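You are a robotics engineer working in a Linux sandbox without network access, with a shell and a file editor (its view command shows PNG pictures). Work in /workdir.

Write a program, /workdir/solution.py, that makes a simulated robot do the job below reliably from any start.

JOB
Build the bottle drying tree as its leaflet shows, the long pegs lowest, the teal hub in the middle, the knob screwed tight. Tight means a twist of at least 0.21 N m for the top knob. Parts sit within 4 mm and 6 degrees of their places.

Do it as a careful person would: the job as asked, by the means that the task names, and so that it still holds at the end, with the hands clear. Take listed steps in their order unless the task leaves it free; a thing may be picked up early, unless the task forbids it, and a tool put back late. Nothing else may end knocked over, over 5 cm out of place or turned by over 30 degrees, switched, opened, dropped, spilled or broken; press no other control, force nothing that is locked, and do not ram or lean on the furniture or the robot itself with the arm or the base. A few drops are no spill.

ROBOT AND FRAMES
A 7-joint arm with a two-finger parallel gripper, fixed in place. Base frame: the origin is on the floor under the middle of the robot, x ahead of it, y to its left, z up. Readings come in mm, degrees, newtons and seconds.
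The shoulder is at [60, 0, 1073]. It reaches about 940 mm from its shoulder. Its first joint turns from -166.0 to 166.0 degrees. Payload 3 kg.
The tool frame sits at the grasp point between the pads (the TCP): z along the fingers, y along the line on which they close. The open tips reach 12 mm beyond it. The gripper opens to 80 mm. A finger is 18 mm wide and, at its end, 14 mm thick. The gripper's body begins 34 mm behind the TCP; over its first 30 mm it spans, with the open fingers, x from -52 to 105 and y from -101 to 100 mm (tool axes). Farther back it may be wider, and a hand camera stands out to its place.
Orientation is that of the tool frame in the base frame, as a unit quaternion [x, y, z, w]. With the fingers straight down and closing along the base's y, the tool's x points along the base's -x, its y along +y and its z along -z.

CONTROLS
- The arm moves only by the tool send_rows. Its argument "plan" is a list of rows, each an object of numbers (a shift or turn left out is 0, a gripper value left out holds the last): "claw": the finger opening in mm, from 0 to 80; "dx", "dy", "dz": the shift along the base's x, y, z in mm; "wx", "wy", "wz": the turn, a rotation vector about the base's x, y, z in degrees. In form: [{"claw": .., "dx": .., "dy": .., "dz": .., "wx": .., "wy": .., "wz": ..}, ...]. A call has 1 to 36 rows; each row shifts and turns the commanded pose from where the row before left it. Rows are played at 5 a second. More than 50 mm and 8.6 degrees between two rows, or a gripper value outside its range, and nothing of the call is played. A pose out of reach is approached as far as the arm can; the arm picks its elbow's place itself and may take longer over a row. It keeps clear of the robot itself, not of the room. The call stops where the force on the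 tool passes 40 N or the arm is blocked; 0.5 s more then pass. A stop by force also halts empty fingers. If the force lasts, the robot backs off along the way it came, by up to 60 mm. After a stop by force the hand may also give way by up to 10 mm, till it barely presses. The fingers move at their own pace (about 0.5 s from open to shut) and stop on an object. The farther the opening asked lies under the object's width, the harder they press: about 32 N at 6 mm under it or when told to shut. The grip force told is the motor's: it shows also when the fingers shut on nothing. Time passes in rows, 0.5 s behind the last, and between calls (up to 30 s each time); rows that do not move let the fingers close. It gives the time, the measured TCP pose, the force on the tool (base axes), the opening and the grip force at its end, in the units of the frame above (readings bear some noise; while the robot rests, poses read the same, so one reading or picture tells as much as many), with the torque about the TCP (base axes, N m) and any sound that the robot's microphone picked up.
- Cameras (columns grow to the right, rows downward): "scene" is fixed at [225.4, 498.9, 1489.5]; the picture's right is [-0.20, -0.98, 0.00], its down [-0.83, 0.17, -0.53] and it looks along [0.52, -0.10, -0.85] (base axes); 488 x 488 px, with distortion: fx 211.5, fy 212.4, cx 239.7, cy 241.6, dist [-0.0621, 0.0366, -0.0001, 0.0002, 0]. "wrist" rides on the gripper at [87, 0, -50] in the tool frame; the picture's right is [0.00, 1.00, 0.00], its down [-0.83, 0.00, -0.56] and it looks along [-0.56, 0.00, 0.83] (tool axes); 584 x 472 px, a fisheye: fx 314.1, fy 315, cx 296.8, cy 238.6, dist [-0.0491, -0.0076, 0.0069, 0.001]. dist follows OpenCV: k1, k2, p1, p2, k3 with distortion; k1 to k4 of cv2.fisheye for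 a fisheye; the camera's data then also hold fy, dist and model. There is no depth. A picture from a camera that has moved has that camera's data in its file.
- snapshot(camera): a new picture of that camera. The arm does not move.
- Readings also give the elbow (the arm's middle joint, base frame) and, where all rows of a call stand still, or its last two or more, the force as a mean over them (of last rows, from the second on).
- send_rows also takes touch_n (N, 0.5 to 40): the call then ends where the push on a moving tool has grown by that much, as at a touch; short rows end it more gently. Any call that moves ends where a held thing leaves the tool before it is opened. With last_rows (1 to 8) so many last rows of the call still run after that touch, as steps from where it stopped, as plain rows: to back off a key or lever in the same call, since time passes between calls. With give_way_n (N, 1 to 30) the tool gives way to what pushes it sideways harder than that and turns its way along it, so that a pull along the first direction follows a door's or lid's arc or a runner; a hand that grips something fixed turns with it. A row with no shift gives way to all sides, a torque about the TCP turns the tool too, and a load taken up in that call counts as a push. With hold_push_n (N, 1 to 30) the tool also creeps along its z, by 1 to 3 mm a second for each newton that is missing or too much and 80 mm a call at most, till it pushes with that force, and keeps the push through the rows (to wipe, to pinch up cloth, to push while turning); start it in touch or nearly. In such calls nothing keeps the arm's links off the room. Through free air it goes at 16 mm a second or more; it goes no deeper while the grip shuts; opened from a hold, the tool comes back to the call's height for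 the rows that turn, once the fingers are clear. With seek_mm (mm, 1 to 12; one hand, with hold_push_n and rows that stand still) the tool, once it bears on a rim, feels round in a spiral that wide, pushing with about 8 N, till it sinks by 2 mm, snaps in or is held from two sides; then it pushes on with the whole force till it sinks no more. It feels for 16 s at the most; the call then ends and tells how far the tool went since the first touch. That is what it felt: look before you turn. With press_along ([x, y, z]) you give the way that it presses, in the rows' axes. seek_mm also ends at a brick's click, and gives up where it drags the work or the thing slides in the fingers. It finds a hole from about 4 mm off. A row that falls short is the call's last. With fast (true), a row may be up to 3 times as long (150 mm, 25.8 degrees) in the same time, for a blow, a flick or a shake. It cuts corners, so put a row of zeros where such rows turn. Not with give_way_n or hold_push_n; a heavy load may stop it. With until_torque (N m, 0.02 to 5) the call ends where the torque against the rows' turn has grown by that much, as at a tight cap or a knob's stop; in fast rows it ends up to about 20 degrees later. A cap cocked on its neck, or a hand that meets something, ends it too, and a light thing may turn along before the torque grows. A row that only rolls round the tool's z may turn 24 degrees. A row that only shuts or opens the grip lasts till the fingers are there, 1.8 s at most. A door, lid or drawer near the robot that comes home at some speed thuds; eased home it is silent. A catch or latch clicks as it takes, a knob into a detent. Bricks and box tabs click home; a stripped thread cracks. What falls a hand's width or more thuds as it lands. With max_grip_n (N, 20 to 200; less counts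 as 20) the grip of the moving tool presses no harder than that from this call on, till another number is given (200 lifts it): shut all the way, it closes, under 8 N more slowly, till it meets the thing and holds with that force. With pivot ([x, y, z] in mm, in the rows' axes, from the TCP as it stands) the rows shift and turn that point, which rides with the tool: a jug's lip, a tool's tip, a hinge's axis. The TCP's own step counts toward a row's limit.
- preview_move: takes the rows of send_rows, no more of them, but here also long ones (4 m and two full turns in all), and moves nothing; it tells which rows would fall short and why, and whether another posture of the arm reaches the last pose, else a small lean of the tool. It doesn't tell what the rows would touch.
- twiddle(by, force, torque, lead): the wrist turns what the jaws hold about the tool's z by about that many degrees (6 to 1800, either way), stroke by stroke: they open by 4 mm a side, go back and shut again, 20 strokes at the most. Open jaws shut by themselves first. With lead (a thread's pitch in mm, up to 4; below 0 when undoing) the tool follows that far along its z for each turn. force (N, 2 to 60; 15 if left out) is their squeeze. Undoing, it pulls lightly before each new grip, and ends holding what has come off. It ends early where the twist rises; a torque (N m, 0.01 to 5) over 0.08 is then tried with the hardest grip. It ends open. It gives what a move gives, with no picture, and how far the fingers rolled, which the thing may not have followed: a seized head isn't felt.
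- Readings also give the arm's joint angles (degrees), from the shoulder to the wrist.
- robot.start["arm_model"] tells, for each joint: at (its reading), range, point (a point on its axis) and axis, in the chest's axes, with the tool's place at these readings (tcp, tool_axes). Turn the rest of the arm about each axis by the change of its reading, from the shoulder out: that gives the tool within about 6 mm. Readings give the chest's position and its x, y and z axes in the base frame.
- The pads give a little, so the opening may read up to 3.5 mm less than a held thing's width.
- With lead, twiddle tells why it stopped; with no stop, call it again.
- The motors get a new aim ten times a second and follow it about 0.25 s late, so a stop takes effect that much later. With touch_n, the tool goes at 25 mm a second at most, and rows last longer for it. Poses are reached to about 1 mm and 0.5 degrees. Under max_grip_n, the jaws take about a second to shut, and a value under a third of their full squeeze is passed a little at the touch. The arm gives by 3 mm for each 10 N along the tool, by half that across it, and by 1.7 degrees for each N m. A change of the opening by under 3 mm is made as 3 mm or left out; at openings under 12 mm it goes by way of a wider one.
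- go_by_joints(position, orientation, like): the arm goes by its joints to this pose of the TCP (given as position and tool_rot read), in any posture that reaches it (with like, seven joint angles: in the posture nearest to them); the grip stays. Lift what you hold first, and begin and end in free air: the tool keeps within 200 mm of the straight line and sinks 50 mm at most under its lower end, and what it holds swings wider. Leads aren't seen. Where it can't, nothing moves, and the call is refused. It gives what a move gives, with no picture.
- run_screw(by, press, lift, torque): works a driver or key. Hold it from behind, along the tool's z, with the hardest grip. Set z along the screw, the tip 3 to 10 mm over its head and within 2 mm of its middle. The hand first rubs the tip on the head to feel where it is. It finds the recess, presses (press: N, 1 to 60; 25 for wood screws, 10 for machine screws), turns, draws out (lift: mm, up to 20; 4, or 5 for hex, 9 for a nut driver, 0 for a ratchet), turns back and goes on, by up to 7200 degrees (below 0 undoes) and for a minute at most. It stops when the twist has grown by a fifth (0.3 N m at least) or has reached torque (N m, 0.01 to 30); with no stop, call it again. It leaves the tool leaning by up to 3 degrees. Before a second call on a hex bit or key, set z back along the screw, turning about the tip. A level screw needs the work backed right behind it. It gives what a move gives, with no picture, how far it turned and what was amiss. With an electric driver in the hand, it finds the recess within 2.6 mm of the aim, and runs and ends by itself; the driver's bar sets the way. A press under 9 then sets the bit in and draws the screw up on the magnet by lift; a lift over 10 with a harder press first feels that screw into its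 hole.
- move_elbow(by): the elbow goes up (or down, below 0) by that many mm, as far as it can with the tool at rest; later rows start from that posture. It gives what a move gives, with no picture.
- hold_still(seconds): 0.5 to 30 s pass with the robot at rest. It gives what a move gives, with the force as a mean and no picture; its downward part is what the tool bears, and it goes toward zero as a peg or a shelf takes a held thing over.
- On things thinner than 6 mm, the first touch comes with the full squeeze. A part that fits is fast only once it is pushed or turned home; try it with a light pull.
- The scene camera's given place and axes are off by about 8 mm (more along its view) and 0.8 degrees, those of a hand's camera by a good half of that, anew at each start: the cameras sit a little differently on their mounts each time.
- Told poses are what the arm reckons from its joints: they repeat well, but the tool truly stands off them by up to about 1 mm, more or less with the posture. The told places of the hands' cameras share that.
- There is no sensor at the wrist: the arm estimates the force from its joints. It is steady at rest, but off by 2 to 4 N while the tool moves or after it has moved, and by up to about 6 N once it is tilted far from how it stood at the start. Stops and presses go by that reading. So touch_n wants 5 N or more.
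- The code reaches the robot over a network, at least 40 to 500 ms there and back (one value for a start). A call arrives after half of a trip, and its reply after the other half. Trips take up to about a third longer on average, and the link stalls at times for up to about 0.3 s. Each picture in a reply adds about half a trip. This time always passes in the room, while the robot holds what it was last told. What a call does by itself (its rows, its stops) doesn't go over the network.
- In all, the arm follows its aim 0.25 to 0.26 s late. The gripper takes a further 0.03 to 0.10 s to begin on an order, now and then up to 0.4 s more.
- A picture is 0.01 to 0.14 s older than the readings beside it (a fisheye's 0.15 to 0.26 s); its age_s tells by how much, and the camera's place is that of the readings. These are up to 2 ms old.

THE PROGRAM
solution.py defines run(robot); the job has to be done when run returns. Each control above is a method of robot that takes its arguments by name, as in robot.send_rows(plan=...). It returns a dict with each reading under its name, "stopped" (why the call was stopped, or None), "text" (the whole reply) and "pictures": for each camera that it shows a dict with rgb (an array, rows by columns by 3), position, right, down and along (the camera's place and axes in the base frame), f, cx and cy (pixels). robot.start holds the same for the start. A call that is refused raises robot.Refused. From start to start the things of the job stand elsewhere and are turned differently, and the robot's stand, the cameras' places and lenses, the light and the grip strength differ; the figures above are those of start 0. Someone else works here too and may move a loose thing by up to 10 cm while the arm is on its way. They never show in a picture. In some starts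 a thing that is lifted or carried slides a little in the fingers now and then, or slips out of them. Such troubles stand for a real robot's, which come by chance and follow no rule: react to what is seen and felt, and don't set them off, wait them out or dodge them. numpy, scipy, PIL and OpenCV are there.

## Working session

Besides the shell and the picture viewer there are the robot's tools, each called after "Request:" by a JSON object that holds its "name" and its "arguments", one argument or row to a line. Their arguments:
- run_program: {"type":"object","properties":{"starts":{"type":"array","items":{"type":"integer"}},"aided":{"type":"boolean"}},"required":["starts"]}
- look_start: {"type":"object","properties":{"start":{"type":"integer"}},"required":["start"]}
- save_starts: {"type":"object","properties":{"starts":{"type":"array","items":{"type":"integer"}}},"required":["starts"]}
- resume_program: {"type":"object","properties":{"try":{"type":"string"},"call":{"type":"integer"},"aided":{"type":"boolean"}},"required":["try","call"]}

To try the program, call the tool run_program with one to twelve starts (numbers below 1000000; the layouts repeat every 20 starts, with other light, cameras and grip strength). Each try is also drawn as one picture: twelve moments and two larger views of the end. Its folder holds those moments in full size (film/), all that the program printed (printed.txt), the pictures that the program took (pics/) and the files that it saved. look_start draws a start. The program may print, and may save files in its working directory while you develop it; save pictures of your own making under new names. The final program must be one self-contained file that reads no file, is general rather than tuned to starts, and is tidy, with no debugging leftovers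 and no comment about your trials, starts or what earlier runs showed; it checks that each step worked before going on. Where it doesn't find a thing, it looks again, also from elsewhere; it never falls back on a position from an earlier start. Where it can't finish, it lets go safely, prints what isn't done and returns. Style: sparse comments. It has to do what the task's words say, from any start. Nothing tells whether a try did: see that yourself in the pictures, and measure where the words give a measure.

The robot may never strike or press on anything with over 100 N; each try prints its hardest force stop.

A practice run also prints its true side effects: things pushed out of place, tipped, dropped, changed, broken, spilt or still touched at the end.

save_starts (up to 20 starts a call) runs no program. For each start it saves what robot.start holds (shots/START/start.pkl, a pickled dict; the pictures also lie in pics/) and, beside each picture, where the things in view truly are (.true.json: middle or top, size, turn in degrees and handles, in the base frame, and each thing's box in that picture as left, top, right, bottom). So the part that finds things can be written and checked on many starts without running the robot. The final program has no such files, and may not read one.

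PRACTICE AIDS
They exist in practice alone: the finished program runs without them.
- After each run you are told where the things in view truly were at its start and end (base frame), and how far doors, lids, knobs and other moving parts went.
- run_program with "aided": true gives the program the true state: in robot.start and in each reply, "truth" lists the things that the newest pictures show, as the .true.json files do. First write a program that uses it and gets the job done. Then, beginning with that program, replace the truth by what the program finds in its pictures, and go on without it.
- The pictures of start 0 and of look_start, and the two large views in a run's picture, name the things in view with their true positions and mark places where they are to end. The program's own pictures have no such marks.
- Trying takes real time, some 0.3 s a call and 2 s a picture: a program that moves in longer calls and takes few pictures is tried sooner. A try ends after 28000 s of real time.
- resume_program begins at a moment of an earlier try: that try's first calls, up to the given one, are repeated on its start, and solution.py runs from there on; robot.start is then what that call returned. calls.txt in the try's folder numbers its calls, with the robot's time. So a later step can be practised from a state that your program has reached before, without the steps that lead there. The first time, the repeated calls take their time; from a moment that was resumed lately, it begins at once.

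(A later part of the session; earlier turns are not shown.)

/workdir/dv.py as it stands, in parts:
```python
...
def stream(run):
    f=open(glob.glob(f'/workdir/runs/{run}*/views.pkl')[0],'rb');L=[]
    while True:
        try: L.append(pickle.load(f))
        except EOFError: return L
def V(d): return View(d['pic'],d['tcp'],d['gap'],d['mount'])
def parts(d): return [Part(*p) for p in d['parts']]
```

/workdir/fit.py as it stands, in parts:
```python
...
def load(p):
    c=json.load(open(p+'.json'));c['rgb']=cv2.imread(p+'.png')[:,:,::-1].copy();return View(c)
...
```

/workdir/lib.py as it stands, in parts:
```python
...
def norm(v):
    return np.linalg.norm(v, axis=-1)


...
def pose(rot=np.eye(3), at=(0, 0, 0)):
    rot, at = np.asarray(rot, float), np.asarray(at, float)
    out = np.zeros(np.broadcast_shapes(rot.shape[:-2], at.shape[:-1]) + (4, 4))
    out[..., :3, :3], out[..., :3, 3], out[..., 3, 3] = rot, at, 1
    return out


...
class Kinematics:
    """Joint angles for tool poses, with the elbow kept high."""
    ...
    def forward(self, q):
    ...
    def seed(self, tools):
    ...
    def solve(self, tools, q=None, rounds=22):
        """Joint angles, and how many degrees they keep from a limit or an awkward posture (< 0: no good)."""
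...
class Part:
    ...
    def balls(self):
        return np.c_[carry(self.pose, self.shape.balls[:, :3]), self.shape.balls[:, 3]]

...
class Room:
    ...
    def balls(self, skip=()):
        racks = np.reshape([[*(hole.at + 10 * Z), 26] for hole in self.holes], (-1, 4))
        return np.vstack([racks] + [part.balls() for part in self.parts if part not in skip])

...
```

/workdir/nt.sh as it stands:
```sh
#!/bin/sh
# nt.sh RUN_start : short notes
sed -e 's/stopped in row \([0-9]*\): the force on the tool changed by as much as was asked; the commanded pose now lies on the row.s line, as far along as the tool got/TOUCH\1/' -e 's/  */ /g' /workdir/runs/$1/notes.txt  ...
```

```bash
cd /workdir; ./nt.sh 020_start88 150 | awk '/inspect/{f=1} f' | grep -v "refit" | head -60; grep -h "rolled\| ! None\|twist" runs/020_*/notes.txt | cut -c1-170 | sed 's/the twist at the wrist rose to the torque asked for/TWIST/; s/  */ /g' | head -5; for s in 84 85 86 87 88 89 90 91 92 94; do echo $s $(./nt.sh 020_start$s 300 | awk '/put Seat \[ 0. 0. 178/{f=1} f&&/ ! /' | sed -e 's/.*\] \[\([^]]*\)\] \([0-9.]*\) \(.*\)/(\1 \3)/'); done
```

```text
1856 856 v98 inspect
1898 896 v107 search
1935 927 v116 fallen long [448.5 412.3 885. ] (array([479. , 431.8, 843.7]), 37, 'true d[-0. 0.2 1.3] yaw -31')
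1953 943 v119 fallen short [471. 421.3 960. ] (array([488.9, 436.8, 934.4]), 38, 'true d[0.1 0.2 0.6] yaw -28')
1983 972 v125 fallen short [450. 491.8 891. ] None
2062 1047 v140 fallen short [453. 476.8 912. ] (array([474.2, 477.2, 882. ]), 37, 'true d[ 0.8 -0.2 1. ] yaw 40')
2062 1047 v140 searched {}
2062 1047 v140 inspect
2106 1090 v149 search
2149 1128 v158 fallen short [477. 445.3 858. ] None
2168 1144 v161 fallen short [453. 476.8 912. ] (array([474.5, 477.7, 882.7]), 37, 'true d[ 0.5 -0.7 0.3] yaw 40')
2188 1162 v164 fallen short [478.5 443.8 861. ] None
2208 1179 v167 fallen short [457.5 458.8 912. ] None
2295 1250 v182 fallen short [644.5 41.3 762. ] None
2313 1264 v185 fallen short [767.5 104.3 795. ] None
2337 1286 v188 fallen short [ 94. 711.8 747. ] None
2382 1325 v197 fallen short [444. 488.8 948. ] None
2401 1340 v200 fallen short [430.5 505.3 912. ] (array([438.6, 493. , 878.9]), 25, 'true d[ 2.4 -7. 4.1] yaw -30')
2401 1340 v200 searched {}
2417 1340 v200 TROUBLE Trouble('there is no way to take a short peg to its place')
2433 1340 v200 TROUBLE Trouble('there is no way to take a short peg to its place')
2448 1340 v200 TROUBLE Trouble('there is no way to take a short peg to its place')
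1456 609 v77 ! None [-0.4 0. 0.3] [490.1 435.8 958.5] 48.20 1050.00 q3 3
1634 675 v78 ! None [ 0.7 -0.3 0.6] [490.4 435.2 956.8] 47.30 950.00 q3 6
1711 739 v79 ! TWIST [-0.8 0.2 0. ] [490.4 435.5 954.7] 48.20 157.00 q3 22
1852 836 v110 ! None [2.1 0. 0.2] [350.1 505.9 959.6] 47.40 940.00 q3 14
2006 900 v111 ! None [1.9 0.3 0.7] [350.2 505.8 956. ] 48.50 950.00 q3 16
84 (490.5 434.8 962.9 q3 13) (490.1 435.8 958.5 1050.00 q3 3) (490.4 435.2 956.8 950.00 q3 6) (490.4 435.5 954.7 157.00 q3 22) (490.5 435.6 955.6 q3 17)
85 (350.1 505.9 962.8 q3 15) (350.1 505.9 959.6 940.00 q3 14) (350.2 505.8 956. 950.00 q3 16) (350.3 505.2 956.7 264.00 q3 36) (350.2 505.3 956.5 q3 30)
86 (456.3 611.9 966.9 q3 7) (456.2 612.3 967.4 q3 8) (455.6 612.1 966.7 q3 8) (455.6 611.2 963.2 q3 8) (456.1 611.6 959.7 1040.00 q3 -3) (455.5 611.8 954.9 980.00 q3 -2) (455.5 612. 954.1 119.00 q3 31) (456.1 610.9 955.9 q3 27)
87 (349.5 434.6 962.3 q3 19) (349.9 434.8 960. 940.00 q3 22) (349.8 434.5 954.6 950.00 q3 23) (349.2 435. 954.4 264.00 q3 32) (349.9 434.2 955.4 q3 32)
88 (526.5 469.3 962.3 q3 22) (526.7 473.8 959.5 1050.00 q3 0) (526.7 473.6 958.5 1050.00 q3 -0) (526.6 473.7 957.8 70.00 q3 28) (525. 473.8 957.3 2.00 q3 -3) (524.7 473.8 956. q3 -3)
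89 (420. 435.9 962.8 q3 2) (420.1 436. 959.1 950.00 q3 11) (420.2 435.7 954.8 960.00 q3 13) (420.6 435.9 954. 222.00 q3 19) (419.8 435.7 954.8 0.00 q3 18)
90 (561.7 434.2 962.6 q3 16) (561.6 435.3 958.3 1050.00 q3 -1) (561.8 434.9 952.8 960.00 q3 -1) (561.6 434.6 953.8 169.00 q3 17) (561.2 434.9 953.6 1.00 q3 8)
91 (597. 470.3 962.2 q3 -9) (597.3 470.6 959.1 970.00 q3 -8) (597.8 469.9 954.7 960.00 q3 -4) (597.4 470.6 954.6 191.00 q3 6) (597.5 470.4 954.8 q3 2)
92 (491.7 506.2 967.5 q3 0) (491.5 505.3 963.6 q3 0) (491.8 505.3 961.3 1070.00 q3 -35) (491.4 505.6 956.4 990.00 q3 -7) (491.1 506.1 955.1 86.00 q3 27) (492.4 504.7 956.2 q3 27)
94 (420.8 433.9 962.7 q3 19) (420.9 435. 958.4 1040.00 q3 12) (420.8 434.7 954.5 960.00 q3 14) (420.7 434.8 954. 183.00 q3 24) (420.3 434.5 954.5 0.00 q3 23)
```

```bash
cd /workdir; python3 - <<'E'
from dv import *
f=open('runs/020_start88/views.pkl','rb');i=0;prev=None
while True:
    try: d=pickle.load(f)
    except EOFError: break
    if i>=86:
        T=[t for t in d['truth'] if 'hub' in t['name'] and t['centre'][2]>900]
        if T:
            c=(T[0]['centre'],T[0]['yaw'])
            if prev is None or norm(np.array(c[0])-prev[0])>1.5 or abs(c[1]-prev[1])>1: print(i,c,d['tcp'],len(d['parts']))
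            prev=(np.array(c[0]),c[1])
    if 160<i<200: print('   ',i,d['tcp'].round(),np.round(d['pic']['along'],1),end=';')
    i+=1
E
./nt.sh 020_start93 190 | awk '/slipped/{f=1} f' | grep -v "refit\|drift\| hand " | head -40;  ./nt.sh 020_start85 170 | awk '/slipped/{f=1} f' | head -64
```

```text
86 ([527.0, 471.0, 914.0], -132.0) [599.4 410.  987.6] 16
91 ([527.0, 474.0, 914.0], -136.0) [526.7 473.8 959.5] 17
    161 [ 448.  447. 1025.] [-0.1  0.5 -0.8];    162 [ 502.  444. 1004.] [ 0.1  0.1 -1. ];    163 [ 464.  439. 1001.] [ 0.5 -0.2 -0.8];    164 [ 494.  393. 1000.] [-0.1  0.5 -0.8];    165 [ 487.  434. 1051.] [ 0.1  0.1 -1. ];    166 [ 449.  430. 1050.] [ 0.5 -0.2 -0.8];    167 [ 479.  385. 1050.] [-0.1  0.5 -0.8];    168 [307. 629. 976.] [ 0.   0.2 -1. ];    169 [425. 481. 972.] [ 0.   0.4 -0.9];    170 [566. 364. 976.] [ 0.   0.2 -1. ];    171 [685. 242. 975.] [ 0.   0.2 -1. ];172 ([463.0, 439.0, 914.0], 163.0) [143.3 706.7 923.2] 16
    172 [143. 707. 923.] [ 0.3  0.3 -0.9];    173 [148. 717. 923.] [ 0.4 -0.1 -0.9];    174 [152. 698. 924.] [-0.1  0.4 -0.9];    175 [ 472.  478. 1011.] [ 0.2  0.  -1. ];    176 [ 467.  470. 1012.] [ 0.   0.2 -1. ];    177 [ 628.  431. 1075.] [ 0.4  0.3 -0.9];    178 [ 620.  457. 1073.] [ 0.5 -0.2 -0.8];    179 [ 650.  411. 1073.] [-0.1  0.5 -0.8];    180 [652.  63. 871.] [ 0.1  0.1 -1. ];    181 [616.  58. 869.] [ 0.5 -0.2 -0.8];    182 [644.  14. 869.] [-0.1  0.5 -0.8];    183 [757. 141. 885.] [ 0.2  0.2 -1. ];    184 [729. 145. 881.] [ 0.5 -0.1 -0.8];    185 [759. 100. 880.] [-0.1  0.5 -0.8];    186 [115. 735. 873.] [ 0.2  0.2 -1. ];    187 [ 88. 740. 869.] [ 0.5 -0.1 -0.8];    188 [116. 694. 869.] [-0.1  0.5 -0.8];    189 [ 170.  561. 1049.] [ 0.3  0.  -0.9];    190 [ 290.  439. 1049.] [ 0.3  0.  -0.9];    191 [ 428.  297.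 1049.] [ 0.3  0.  -0.9];    192 [ 548.  174. 1049.] [ 0.3  0.  -0.9];    193 [ 469.  477. 1011.] [ 0.1  0.1 -1. ];    194 [ 470.  467. 1012.] [-0.1  0.1 -1. ];    195 [ 488.  526. 1077.] [ 0.2  0.2 -1. ];    196 [ 462.  532. 1072.] [ 0.5 -0.2 -0.8];    197 [ 490.  487. 1073.] [-0.1  0.5 -0.8];    198 [ 442.  524. 1027.] [ 0.1  0.1 -1. ];    199 [ 406.  520. 1025.] [ 0.5 -0.1 -0.8]; 810 405 v54 TROUBLE Trouble('the short peg slipped out of the fingers')
 810 405 v54 search
 866 440 v63 fallen short [521.4 487.8 768. ] (array([503.7, 452.8, 767.3]), 89, 'true d[0.3 0.2 0.7] yaw 20')
 866 440 v63 searched {}
 881 440 v63 take short [544.2 275.7 762.2] tilt 0 pitch -10
 911 466 v65 put Seat [-25.5 0.1 85.3]
 942 475 v66 ! TOUCH h=-0.2 [-1.6 0.5 3.1] [360. 506.1 898.8] 12.00 q3 6
 942 479 v66 in at -0.1
 954 482 v67 take white [310.9 643.4 762.3] tilt 0 pitch 0
 978 495 v69 put Seat [ 0. 0. 126.]
1012 509 v70 in at 4.6
1041 512 v71 take short [575.9 243.7 762. ] tilt 0 pitch -32
1073 540 v73 put Seat [ 18.1 17.9 137.3]
1113 554 v74 in at -0.7
1139 558 v75 take short [512.4 243.8 761.9] tilt 0 pitch -32
1170 586 v77 put Seat [-18.1 -18. 137.3]
1211 593 v78 ! TOUCH h=-0.1 [-0.1 0.8 1.2] [378.2 461.9 948.3] 11.80 q3 7
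1211 597 v78 in at -0.4
1232 600 v79 take short [544.1 211.9 762.1] tilt 0 pitch -10
1267 620 v81 put Seat [-17.9 18.1 137.3]
1311 634 v82 in at -0.3
1329 638 v83 TROUBLE Trouble('there is no way to take a short peg to its place')
1334 638 v83 TROUBLE Trouble('there is no way to take a short peg to its place')
1340 638 v83 TROUBLE Trouble('there is no way to take a short peg to its place')
 216 139 v18 TROUBLE Trouble('the long peg slipped out of the fingers')
 216 139 v18 search
 272 174 v27 fallen long [-12.4 546.4 771. ] (array([ 43.3, 544.7, 768.2]), 90, 'true d[-0.3 -0.7 -0.2] yaw 44')
 272 174 v27 searched {}
 275 174 v27 take long [105.7 542.7 768.7] tilt 90 pitch -90
 287 186 v28 refit long 1 [-1.1 -0.2 0.6] 0.2 s0.84 c1.00 true d[ 0.8 -0.5 -0.8] yaw 44
 303 193 v29 hand long [0.2 0.1 0. ] [ 0.2 0.1 -0.2] 0.81 11.10 true d[-0.5 -1.1 -1. ] yaw 44
 303 193 v29 put Seat [-268.6 169.9 0. ]
 324 201 v30 hand long [-0.2 0.2 0.4] [-0.2 -0.1 -0.3] 0.75 11.10 true d[ 0.2 -0.4 -0.5] yaw -11
 333 205 v30 ! TOUCH h=27.9 [1.4 1.4 2.8] [ 75. 675.7 891.2] 11.10 q3 -3
 337 207 v31 hand long [-0.1 0.6 0.5] [-0.1 -0.2 -0.1] 0.79 11.10 true d[ 0.3 -0.5 -0.9] yaw -11
 347 212 v32 hand long [ 0.1 -0.1 0.1] [ 0.1 0.1 -0.2] 0.75 11.10 true d[-0.1 -0.2 -1.1] yaw -11
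 358 215 v32 ! TOUCH h=27.8 [1.6 1. 2.9] [ 75.6 676.4 891.2] 11.10 q3 -2
 360 217 v33 hand long [0.1 0.3 0.1] [ 0.1 -0.1 -0.1] 0.76 11.10 true d[ 0.1 -0.4 -1. ] yaw -10
 370 222 v34 hand long [ 0.2 -0.2 -0.1] [ 0.2 0.1 -0.1] 0.75 11.10 true d[ 1.1 -0.6 -1.4] yaw -11
 381 225 v34 ! TOUCH h=28.2 [0.9 1.1 4.2] [ 73. 676.6 891.4] 11.10 q3 -2
 384 227 v35 hand long [ 0. 0.2 -0.3] [ 0. -0. -0.1] 0.76 11.10 true d[ 0.2 0.3 -1.4] yaw -10
 396 232 v36 hand long [ 0.1 -0.2 0. ] [ 0.1 0.1 -0. ] 0.77 11.10 true d[ 0.6 0.2 -1.3] yaw -10
 405 235 v36 ! TOUCH h=28.4 [2.6 0.4 3.9] [ 78.4 676.4 891.4] 11.10 q3 -2
 408 237 v37 hand long [ 0.1 0.1 -0.1] [ 0.1 -0. -0.1] 0.77 11.10 true d[ 0.6 -0.7 -0.6] yaw -10
 419 241 v38 hand long [-0. -0.2 0. ] [-0. 0. 0.1] 0.76 11.10 true d[ 0.6 -0.6 -1. ] yaw -10
 430 245 v38 ! TOUCH h=28.4 [2.5 0.5 4.1] [ 75.2 673. 891.4] 11.10 q3 -2
 433 247 v39 hand long [-0. 0.3 -0.3] [-0. -0.1 -0.2] 0.75 11.10 true d[ 1.2 0. -1.5] yaw -10
 448 251 v40 hand long [ 0.2 -0.2 -0.1] [0.2 0.1 0.2] 0.79 11.10 true d[ 0.1 0.2 -1.4] yaw -10
 460 255 v40 ! TOUCH h=28.6 [ 1.7 -0.1 5.3] [ 75.9 678.1 891.4] 11.10 q3 -2
 462 257 v41 hand long [-0.1 0.1 -0.2] [-0.1 -0. -0.3] 0.75 11.10 true d[ 0.6 -0.1 -0.6] yaw -10
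 473 262 v42 hand long [ 0.1 -0.1 0.2] [ 0.1 -0. 0.2] 0.74 11.10 true d[ 1.2 0.1 -1.1] yaw -10
 486 265 v42 ! TOUCH h=28.5 [1.6 1.6 4. ] [ 69.9 676.5 891.3] 11.10 q3 -2
 488 267 v43 hand long [ 0.1 0.3 -0.2] [ 0.1 -0.1 -0.1] 0.73 11.10 true d[ 1.3 -0.2 -0.8] yaw -10
 498 272 v44 hand long [-0. -0.2 -0.1] [-0. 0.1 0.1] 0.72 11.10 true d[ 0.4 -0.4 -0.8] yaw -10
 507 275 v44 ! TOUCH h=28.6 [2.4 0.9 3.2] [ 82.1 675.9 891.3] 11.10 q3 -2
 509 277 v45 hand long [ 0.1 0.1 -0.3] [ 0.1 -0. -0.2] 0.76 11.10 true d[ 0.2 0. -0.8] yaw -10
 516 280 v45 TROUBLE Trouble('the long peg would not go in')
 516 280 v45 put Seat [-268.6 169.9 0. ]
 520 281 v46 hand long [ 0.2 -0.2 -0.1] [0.2 0.1 0.3] 0.78 11.10 true d[ 0.6 -0. -1.8] yaw -10
 532 285 v46 ! TOUCH h=28.9 [2. 0.6 4.2] [ 76.2 676.1 891.3] 11.10 q3 -2
 536 287 v47 hand long [-0.2 0.2 0. ] [-0.2 -0.1 -0.4] 0.78 11.10 true d[ 0.9 -0. -1.9] yaw -10
 546 291 v48 hand long [ 0. -0.2 0. ] [0. 0. 0.2] 0.78 11.10 true d[ 0.8 0.2 -1.1] yaw -10
 564 295 v48 ! TOUCH h=0.6 [1.7 0.2 4.1] [ 75.6 675.4 863.2] 11.10 q3 -2
 564 300 v48 in at 0.6
 577 303 v48 take long [ 82. 675.8 762.6] tilt 0 pitch -32
 588 314 v49 refit long 1 [0.1 0.4 0. ] 0.0 s0.76 c1.00 true d[-0.1 -0.1 -1.2] yaw -10
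 600 321 v50 hand long [ 0.1 0.1 -0.3] [ 0.3 -1. -0.2] 0.66 11.80 true d[-0.8 -0.5 -1.1] yaw -10
 600 321 v50 put Seat [-18.1 -17.9 33.3]
 612 327 v51 hand long [ 0.1 -0.1 -0.1] [0.3 0. 0. ] 0.59 11.80 true d[ 0.2 1.2 -0.3] yaw -13
 612 327 v51 drift [-0.9 -0.2 -0. ]
 630 331 v51 ! TOUCH h=0.3 [ 0.3 -2. 2.1] [292.5 450.3 874.8] 11.80 q3 -0
 630 335 v51 in at -0.2
 639 338 v52 refit long 1 [-0.8 0.4 -0.7] 0.2 s0.71 c1.00 true d[-1. -0. -0.2] yaw -14
 639 338 v52 refit white 1 [-0.7 0.3 -0.1] 0.2 -0.3 s0.66 c0.99 true d[ 0.1 -0.2 -0.5] yaw -0
 643 338 v52 take long [112.7 643.9 762.4] tilt 0 pitch -42
 655 348 v53 refit long 1 [ 0.7 0.2 -0. ] 0.0 s0.79 c1.00 true d[-0.4 -1.1 -0.9] yaw 1
 675 355 v54 hand long [ 0.5 0.1 -0.3] [ 0.1 -0. -0.6] 0.77 11.80 true d[-0.4 -0. -0.8] yaw 1
 675 355 v54 put Seat [18.3 17.7 33.3]
 685 360 v55 hand long [ 0.1 0.2 -0. ] [ 0.1 -0.1 0. ] 0.63 11.80 true d[-1.3 -0.2 -0.4] yaw -0
 685 360 v55 drift [-0.2 0.2 -0. ]
 705 364 v55 ! TOUCH h=-0.3 [0. 0.3 2.2] [407. 560.3 871.4] 11.80 q3 13
 705 368 v55 in at -0.3
 715 372 v56 refit long 1 [-0.9 0.1 -0. ] 0.6 s0.69 c1.00 true d[ 0. -0.8 -0.9] yaw 1
 715 372 v56 refit white 1 [-0. -0.4 -0.6] 0.1 0.5 s0.68 c0.96 true d[-0.6 -0.5 0. ] yaw 1
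 719 372 v56 take long [112.5 707.7 762.5] tilt 0 pitch -10
 731 380 v57 refit long 1 [ 1.4 -0.1 -0. ] 0.0 s0.76 c1.00 true d[-0.9 -0.6 -1. ] yaw 1
 746 387 v58 hand long [ 0.1 -0.5 0. ] [-0.1 -0.6 -0. ] 0.68 11.80 true d[-0.7 -0.7 -0.3] yaw 1
 746 387 v58 put Seat [ 18. -18. 33.3]
```

```bash
cd /workdir; for r in 015_start44 018_start68 019_start81 019_start82 020_start85 020_start93; do echo "== $r"; ./nt.sh $r 170 | grep -E "calibrated|take |hand |left the tool|fallen" | grep -m1 -B3 -A1 "left the tool"; grep calibrated runs/$r/notes.txt | head -1; done; grep -h "DROPPED\|fallen.*array" runs/019_*/notes.txt | wc -l
```

```text
== 015_start44
 454 234 v35 hand short [0.2 0.6 0.1] [-0.1 0.6 0.1] 0.69 12.20
 465 240 v36 hand short [ 0.1 -0.1 0. ] [0.1 0. 0. ] 0.70 12.20
 518 269 v39 hand short [ 0.2 0.3 -0.2] [ 0.1 0.7 -0.2] 0.74 11.80
 523 272 v39 ! stopped in row 11: the held thing left the tool; the commanded pose is now the measured one ['heard: thud'] [-0.5 0.1 -0.9] [575.2 347. 977.8] 0.00
 563 300 v46 hand short [ 0.1 -0.1 -0.1] [-0.1 0.1 -0.1] 0.67 12.20
== 018_start68
 838 491 v60 hand white [-0.1 0.1 0.1] [-0.1 0.1 0.1] 0.75 36.00 true d[ 0.4 1.1 -0.4] yaw 0
 885 506 v61 take short [650.1 240.1 762.2] tilt 0 pitch -42
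 906 524 v63 hand short [-0. -0.1 0.4] [ 0. -0.6 0.5] 0.71 12.00 true d[ 0.6 1.2 -0.2] yaw -1
 912 524 v63 ! stopped in row 12: the held thing left the tool; the commanded pose is now the measured one h=18.3 ['heard: thud'] [ 0. -0.4 -0.6] [ 645.2 339.7 1010.7] 0.
 964 568 v72 fallen short [600.2 375.7 771. ] (array([621.3, 345. , 767.5]), 90, 'true d[-0.3 0. 0.5] yaw -15')
  28   23 v5 calibrated [526.7 470.2 762. ] -44.22 0.79
== 019_start81
 24 22 v5 calibrated [420.5 576.1 762.5] 44.72 0.75
 44 35 v9 take white [208. 597. 762.] tilt 0 pitch -57
 60 50 v10 ! stopped in row 6: the held thing left the tool; the commanded pose is now the measured one [-0.2 -2.1 -1.3] [209.4 598.7 845.3] 0.00 q3 23
 99 86 v18 take white [206.8 597.2 762.1] tilt 0 pitch -57
  24   22 v5 calibrated [420.5 576.1 762.5] 44.72 0.75
== 019_start82
 24 25 v5 calibrated [420.4 506.2 762.2] -44.85 0.79
 47 41 v9 take white [208.1 527. 761.4] tilt 0 pitch -57
 68 60 v11 hand white [ 0. -0.3 0.2] [ 0. -0.5 0.2] 0.88 35.80 true d[ 1. 0.3 -0.2] yaw -0
 73 63 v11 ! stopped in row 6: the held thing left the tool; the commanded pose is now the measured one h=61.1 [ 0.3 -2.4 -3. ] [229.8 455.5 883.5] 0.00 q3 12
 140 119 v23 fallen white [303.4 494.2 759. ] None
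  24   25 v5 calibrated [420.4 506.2 762.2] -44.85 0.79
== 020_start85
 171 109 v16 hand knob [ 0.2 -0.1 -0.1] [ 0.3 -0.1 -0.1] 0.62 30.70 true d[-0.2 0.3 -0.8] yaw -0
 189 117 v16 take long [ 80.9 675.3 762.6] tilt 0 pitch -32
 211 136 v18 hand long [ 0.1 0. -0.3] [ 0.3 0.4 -0.2] 0.63 11.80 true d[-1. -0.7 -1.5] yaw 1
 216 136 v18 ! stopped in row 9: the held thing left the tool; the commanded pose is now the measured one h=81.3 [ 0.4 -0.5 1.5] [124.2 514. 909.2] 0.00 q3 17
 272 174 v27 fallen long [-12.4 546.4 771. ] (array([ 43.3, 544.7, 768.2]), 90, 'true d[-0.3 -0.7 -0.2] yaw 44')
  27   24 v5 calibrated [350.6 505.9 762.6] -45.60 0.76
== 020_start93
 746 374 v51 hand short [-0.2 -0.1 0.3] [-0.4 0.1 0.2] 0.67 12.00 true d[-1.1 -0.4 0.7] yaw 6
 779 385 v52 take short [608. 275.5 762.1] tilt 0 pitch -10
 804 402 v54 hand short [-0.2 0.1 -0.3] [-0.2 0.3 -0.3] 0.72 12.00 true d[ 1.4 1.4 -0.3] yaw 1
 810 402 v54 ! stopped in row 13: the held thing left the tool; the commanded pose is now the measured one h=41.8 ['heard: thud'] [ 0.8 0.2 -0.6] [ 467.2 390.5 1019.6] 0.
 866 440 v63 fallen short [521.4 487.8 768. ] (array([503.7, 452.8, 767.3]), 89, 'true d[0.3 0.2 0.7] yaw 20')
  24   19 v5 calibrated [420.9 505.8 761.9] 44.50 0.74
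87
```

```bash
cd /workdir; cat t29.py; ./nt.sh 020_start89 170 | sed -n 8,32p
```

```text
from fake import *
exec(open('t27.py').read().split('for r,inside')[0].split('\n',1)[1])
for n in range(int(sys.argv[2])):
    lay=rng.integers(20);job=world(lay);t=int(rng.integers(1,4));stage(job,t,int(rng.integers(0,4)));kind=TIERS[t-1][1];room=job.room
    room.loose.remove([p for p in room.loose if p.kind==kind][0]);r=rng.uniform(105,260)
    p=lying(job,kind,r,0)
    if p is None: continue
    room.loose.append(p);t0=time.time();sd=job.set_down
    def set_down(seat):
        h=[];put=job.put
        job.put=lambda s:(h.append(put(s)),h[0])[1];sd(seat);job.put=put
        if Part(kind,h[0]).fallen: room.loose.append(Part(kind,h[0]))
    job.set_down=set_down
    try: job.mount_peg(t-1);res='ok' if not any(q.fallen for q in room.loose) else 'LEFT'
    except Trouble as e: res='FAIL '+str(e)
    if res!='ok':
        def can(): return bool(choose(job.arm,[p],[Rest(kind,job.arm)]))
        if p in room.loose:
            L,H,P=room.loose,room.holes,room.pegs
            room.pegs={};res+=' nopegs %d'%can();room.pegs=P
            room.loose=[q for q in L if q.kind in PEGS];res+=' nohubs %d'%can()
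            room.loose=[p];res+=' noloose %d'%can();room.holes=[];res+=' noracks %d'%can()
    print(lay,kind,t,'r%.0f'%r,'bearing %.0f'%((heading(p.middle-room.dish.at)-45+180)%360-180),' '.join(job.log),res,'t%.0f'%(time.time()-t0),flush=True)
 89 63 v12 hand white [-0. 0.1 0. ] [-0.1 0.1 0. ] 0.85 35.50 true d[-0.2 -0.6 0.3] yaw -0
 89 63 v12 drift [-0.3 0.2 -0. ]
 135 80 v12 in at 48.1
 142 83 v13 refit white 1 [-0.3 0.8 0. ] 0.2 -0.4 s0.76 c1.00 true d[ 0.4 -0.8 -0.2] yaw -1
 143 83 v13 take knob [539.9 329.7 762.2] tilt 0 pitch -20
 153 91 v14 refit knob 1 [ 0.8 -0.6 0.1] 0.0 s0.80 c1.00 true d[ 0.4 -0.2 -0.3] yaw -1
 159 91 v14 ! stopped in row 12: the arm was blocked (forearm on something outside); the commanded pose is now the measured one [-0.8 0.6 0. ] [544.3 336.3 792.8] 51.60 q
 163 98 v14 TROUBLE Trouble('the fingers missed the knob')
 164 98 v14 search
 195 117 v19 refit knob 1 [ 0.3 -0.7 0. ] 0.0 s0.87 c1.00 true d[ 0.7 0.2 -0.2] yaw -1
 195 117 v19 searched {}
 196 117 v19 take knob [540.3 328.8 762.2] tilt 0 pitch -20
 201 122 v20 refit knob 1 [0.2 0.7 0.1] 0.0 s0.83 c1.00 true d[ 0.5 -0.5 -0.2] yaw -1
 206 122 v20 ! stopped in row 11: the arm was blocked (forearm on something outside); the commanded pose is now the measured one [-0.7 -0.9 -0.1] [544.7 336. 794.1] 51.60
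 211 127 v20 TROUBLE Trouble('the fingers missed the knob')
 212 127 v20 search
 231 147 v25 refit knob 1 [ 0.1 -0.2 0.1] 0.0 s0.83 c1.00 true d[ 0.9 -0.2 -0.2] yaw -1
 231 147 v25 searched {}
 234 147 v25 take knob [540.1 329.2 762.2] tilt 0 pitch -20
 239 152 v26 refit knob 1 [0.2 0. 0.1] 0.0 s0.81 c1.00 true d[ 0.7 -0.3 -0.3] yaw -1
 252 160 v27 hand knob [ 0.4 -0.1 -0.1] [ 0.5 -0.1 -0.1] 0.61 31.00 true d[ 0.1 0.4 -0.1] yaw -1
 252 160 v27 put Rest [-199. 53. 0.]
 262 165 v28 hand knob [ 0.3 -0. -0.2] [ 0.4 -0. -0.2] 0.71 31.00 true d[ 0.8 1. -1.1] yaw -1
 270 168 v28 ! TOUCH h=0.8 [-0.5 -0.4 1. ] [235. 475.3 779.7] 31.00 q3 10
 270 170 v28 in at 0.8
```

```bash
cd /workdir; cat > t38.py <<'E'
from dv import *
FORE=np.array([[0,0,62],[45,0,60],[82,0,58],[92,50,45],[86,100,42],[72,150,46],[35,195,58],[0,240,65]],float)
K=Kinematics(pickle.load(open('shots/0/start.pkl','rb')))
def fore(tool,q3,balls):
    q=K.seed(tool[None]);q[:,2]=q3;q[:,0]-=q3;q,sp=K.solve(tool[None],q,40);_,P,A=K.forward(q)
    c=P[0,5]+FORE[:,:1]*A[0,5]-FORE[:,1:2]*A[0,4]
    return (cdist(c,balls[:,:3])-balls[:,3]-FORE[:,2:]).min(1),q[0]
if __name__=='__main__':
  for run,i,tcp,q3 in (('020_start89',14,[544.3,336.3,792.8],-15),('020_start89',20,[544.7,336,794.1],-16),('020_start89',26,[540,329,778],-16),('020_start95',70,[657.3,504.4,811.3],-1),('020_start95',82,[657.1,504.1,811.1],-5)):
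    d=stream(run)[i];t=pose(V(d).tool[:3,:3],tcp);b=np.vstack([p.balls() for p in parts(d)])
    print(run,*fore(t,q3,b));print('   q3=0',*fore(t,0,b))
E
python3 t38.py; ./nt.sh 020_start89 250 | sed -n '26,28p'
```

```text
020_start89 [ 56.5   17.17 -10.05  43.42  96.45 144.3  185.86 233.39] [ 52.42  38.48 -15.   107.15  -8.2   48.59 -44.36]
   q3=0 [ 67.64  29.92   4.53  57.67 110.39 158.22 200.05 247.67] [ 38.3   37.44   0.   106.6  -20.49  50.55 -36.61]
020_start89 [ 56.21  16.87 -10.31  43.22  96.25 144.1  185.64 233.16] [ 53.37  38.55 -16.   107.09  -7.6   48.78 -44.56]
   q3=0 [ 68.05  30.41   5.08  58.3  111.03 158.88 200.72 248.34] [ 38.32  37.35   0.   106.52 -20.67  50.84 -36.31]
020_start89 [ 52.92  12.89 -15.31  35.69  88.18 135.78 177.25 224.76] [ 53.2   39.48 -16.   108.59  -7.28  46.3  -44.89]
   q3=0 [ 65.71  28.04   2.87  53.35 105.03 152.34 193.88 241.34] [ 37.86  38.24   0.   107.97 -21.23  48.47 -36.03]
020_start95 [ 30.56  -0.98 -10.9   45.83  75.97 110.9  151.74 198.66] [40.74 63.54 -1.   56.68  1.   59.59 24.97]
   q3=0 [ 31.08  -0.54 -10.73  46.13  76.75 111.87 152.86 199.86] [40.18 63.54  0.   56.68 -0.04 59.59 25.37]
020_start95 [ 28.57  -2.64 -11.54  44.7   72.98 107.09 147.34 193.96] [43.   63.6  -5.   56.79  5.19 59.65 23.2 ]
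   q3=0 [ 31.18  -0.49 -10.77  46.17  76.86 112.03 153.04 200.05] [40.16 63.48  0.   56.82  0.   59.54 25.21]
 234 147 v25 take knob [540.1 329.2 762.2] tilt 0 pitch -20
 239 152 v26 refit knob 1 [0.2 0. 0.1] 0.0 s0.81 c1.00 true d[ 0.7 -0.3 -0.3] yaw -1
 252 160 v27 hand knob [ 0.4 -0.1 -0.1] [ 0.5 -0.1 -0.1] 0.61 31.00 true d[ 0.1 0.4 -0.1] yaw -1
```

```bash
cd /workdir; python3 - <<'E'
import cv2
a=cv2.imread('runs/020_start88/film.png');print(a.shape)
cv2.imwrite('pics/a.png',cv2.resize(a[600:],None,fx=1.3,fy=1.3,interpolation=cv2.INTER_CUBIC))
E
cat t27.py | head -20
```

```text
(1000, 1280, 3)
from fake import *
rng=np.random.default_rng(int(sys.argv[1]))
def stage(job,tiers,extra):
    room=job.room
    for level in range(tiers):
        kind,pk=TIERS[level];hub=Part(kind,shifted(room.dish.pose,(COLLAR+level*HUB_HEIGHT)*Z));room.hubs.append(hub);room.loose.remove([p for p in room.loose if p.kind==kind][0])
        for n in range(4 if level<tiers-1 else extra):
            room.pegs[level,n]=seated_peg(level,hub,n);room.loose.remove([p for p in room.loose if p.kind==pk][0])
def lying(job,kind,r,inside):
    room=job.room
    for _ in range(500):
        a=rng.uniform(0,360);mid=room.dish.at+turn(a*Z)[:,0]*r+(10 if inside else 6.2)*Z;ax=turn(rng.uniform(0,360)*Z)[:,0]
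        p=Part(kind,pose(turn(heading(ax)*Z)@turn(90*Y),mid-LENGTH[kind]/2*ax));b=p.balls();d=norm((b[:,:3]-room.dish.at)[:,:2])
        if inside and (d.max()>78 or d.min()<26) or not inside and d.min()<97: continue
        if room.height_over(b[:,:3],-99).min()<8: continue
        B=room.balls([room.dish])
        if (cdist(b[:,:3],B[:,:3])-B[:,3]).min()>6: return p
def G(kind,ds,pb): return [backed(pose(fingers_down(0,s*pi),(LENGTH[kind]-d)*Z),b) for d in ds for pi,b in pb for s in ((1,-1))]
def feas(arm,p,grips,skew=0):
    tools=np.array([p.pose@spin(a)@g for g in grips for a in (0,180)])
```

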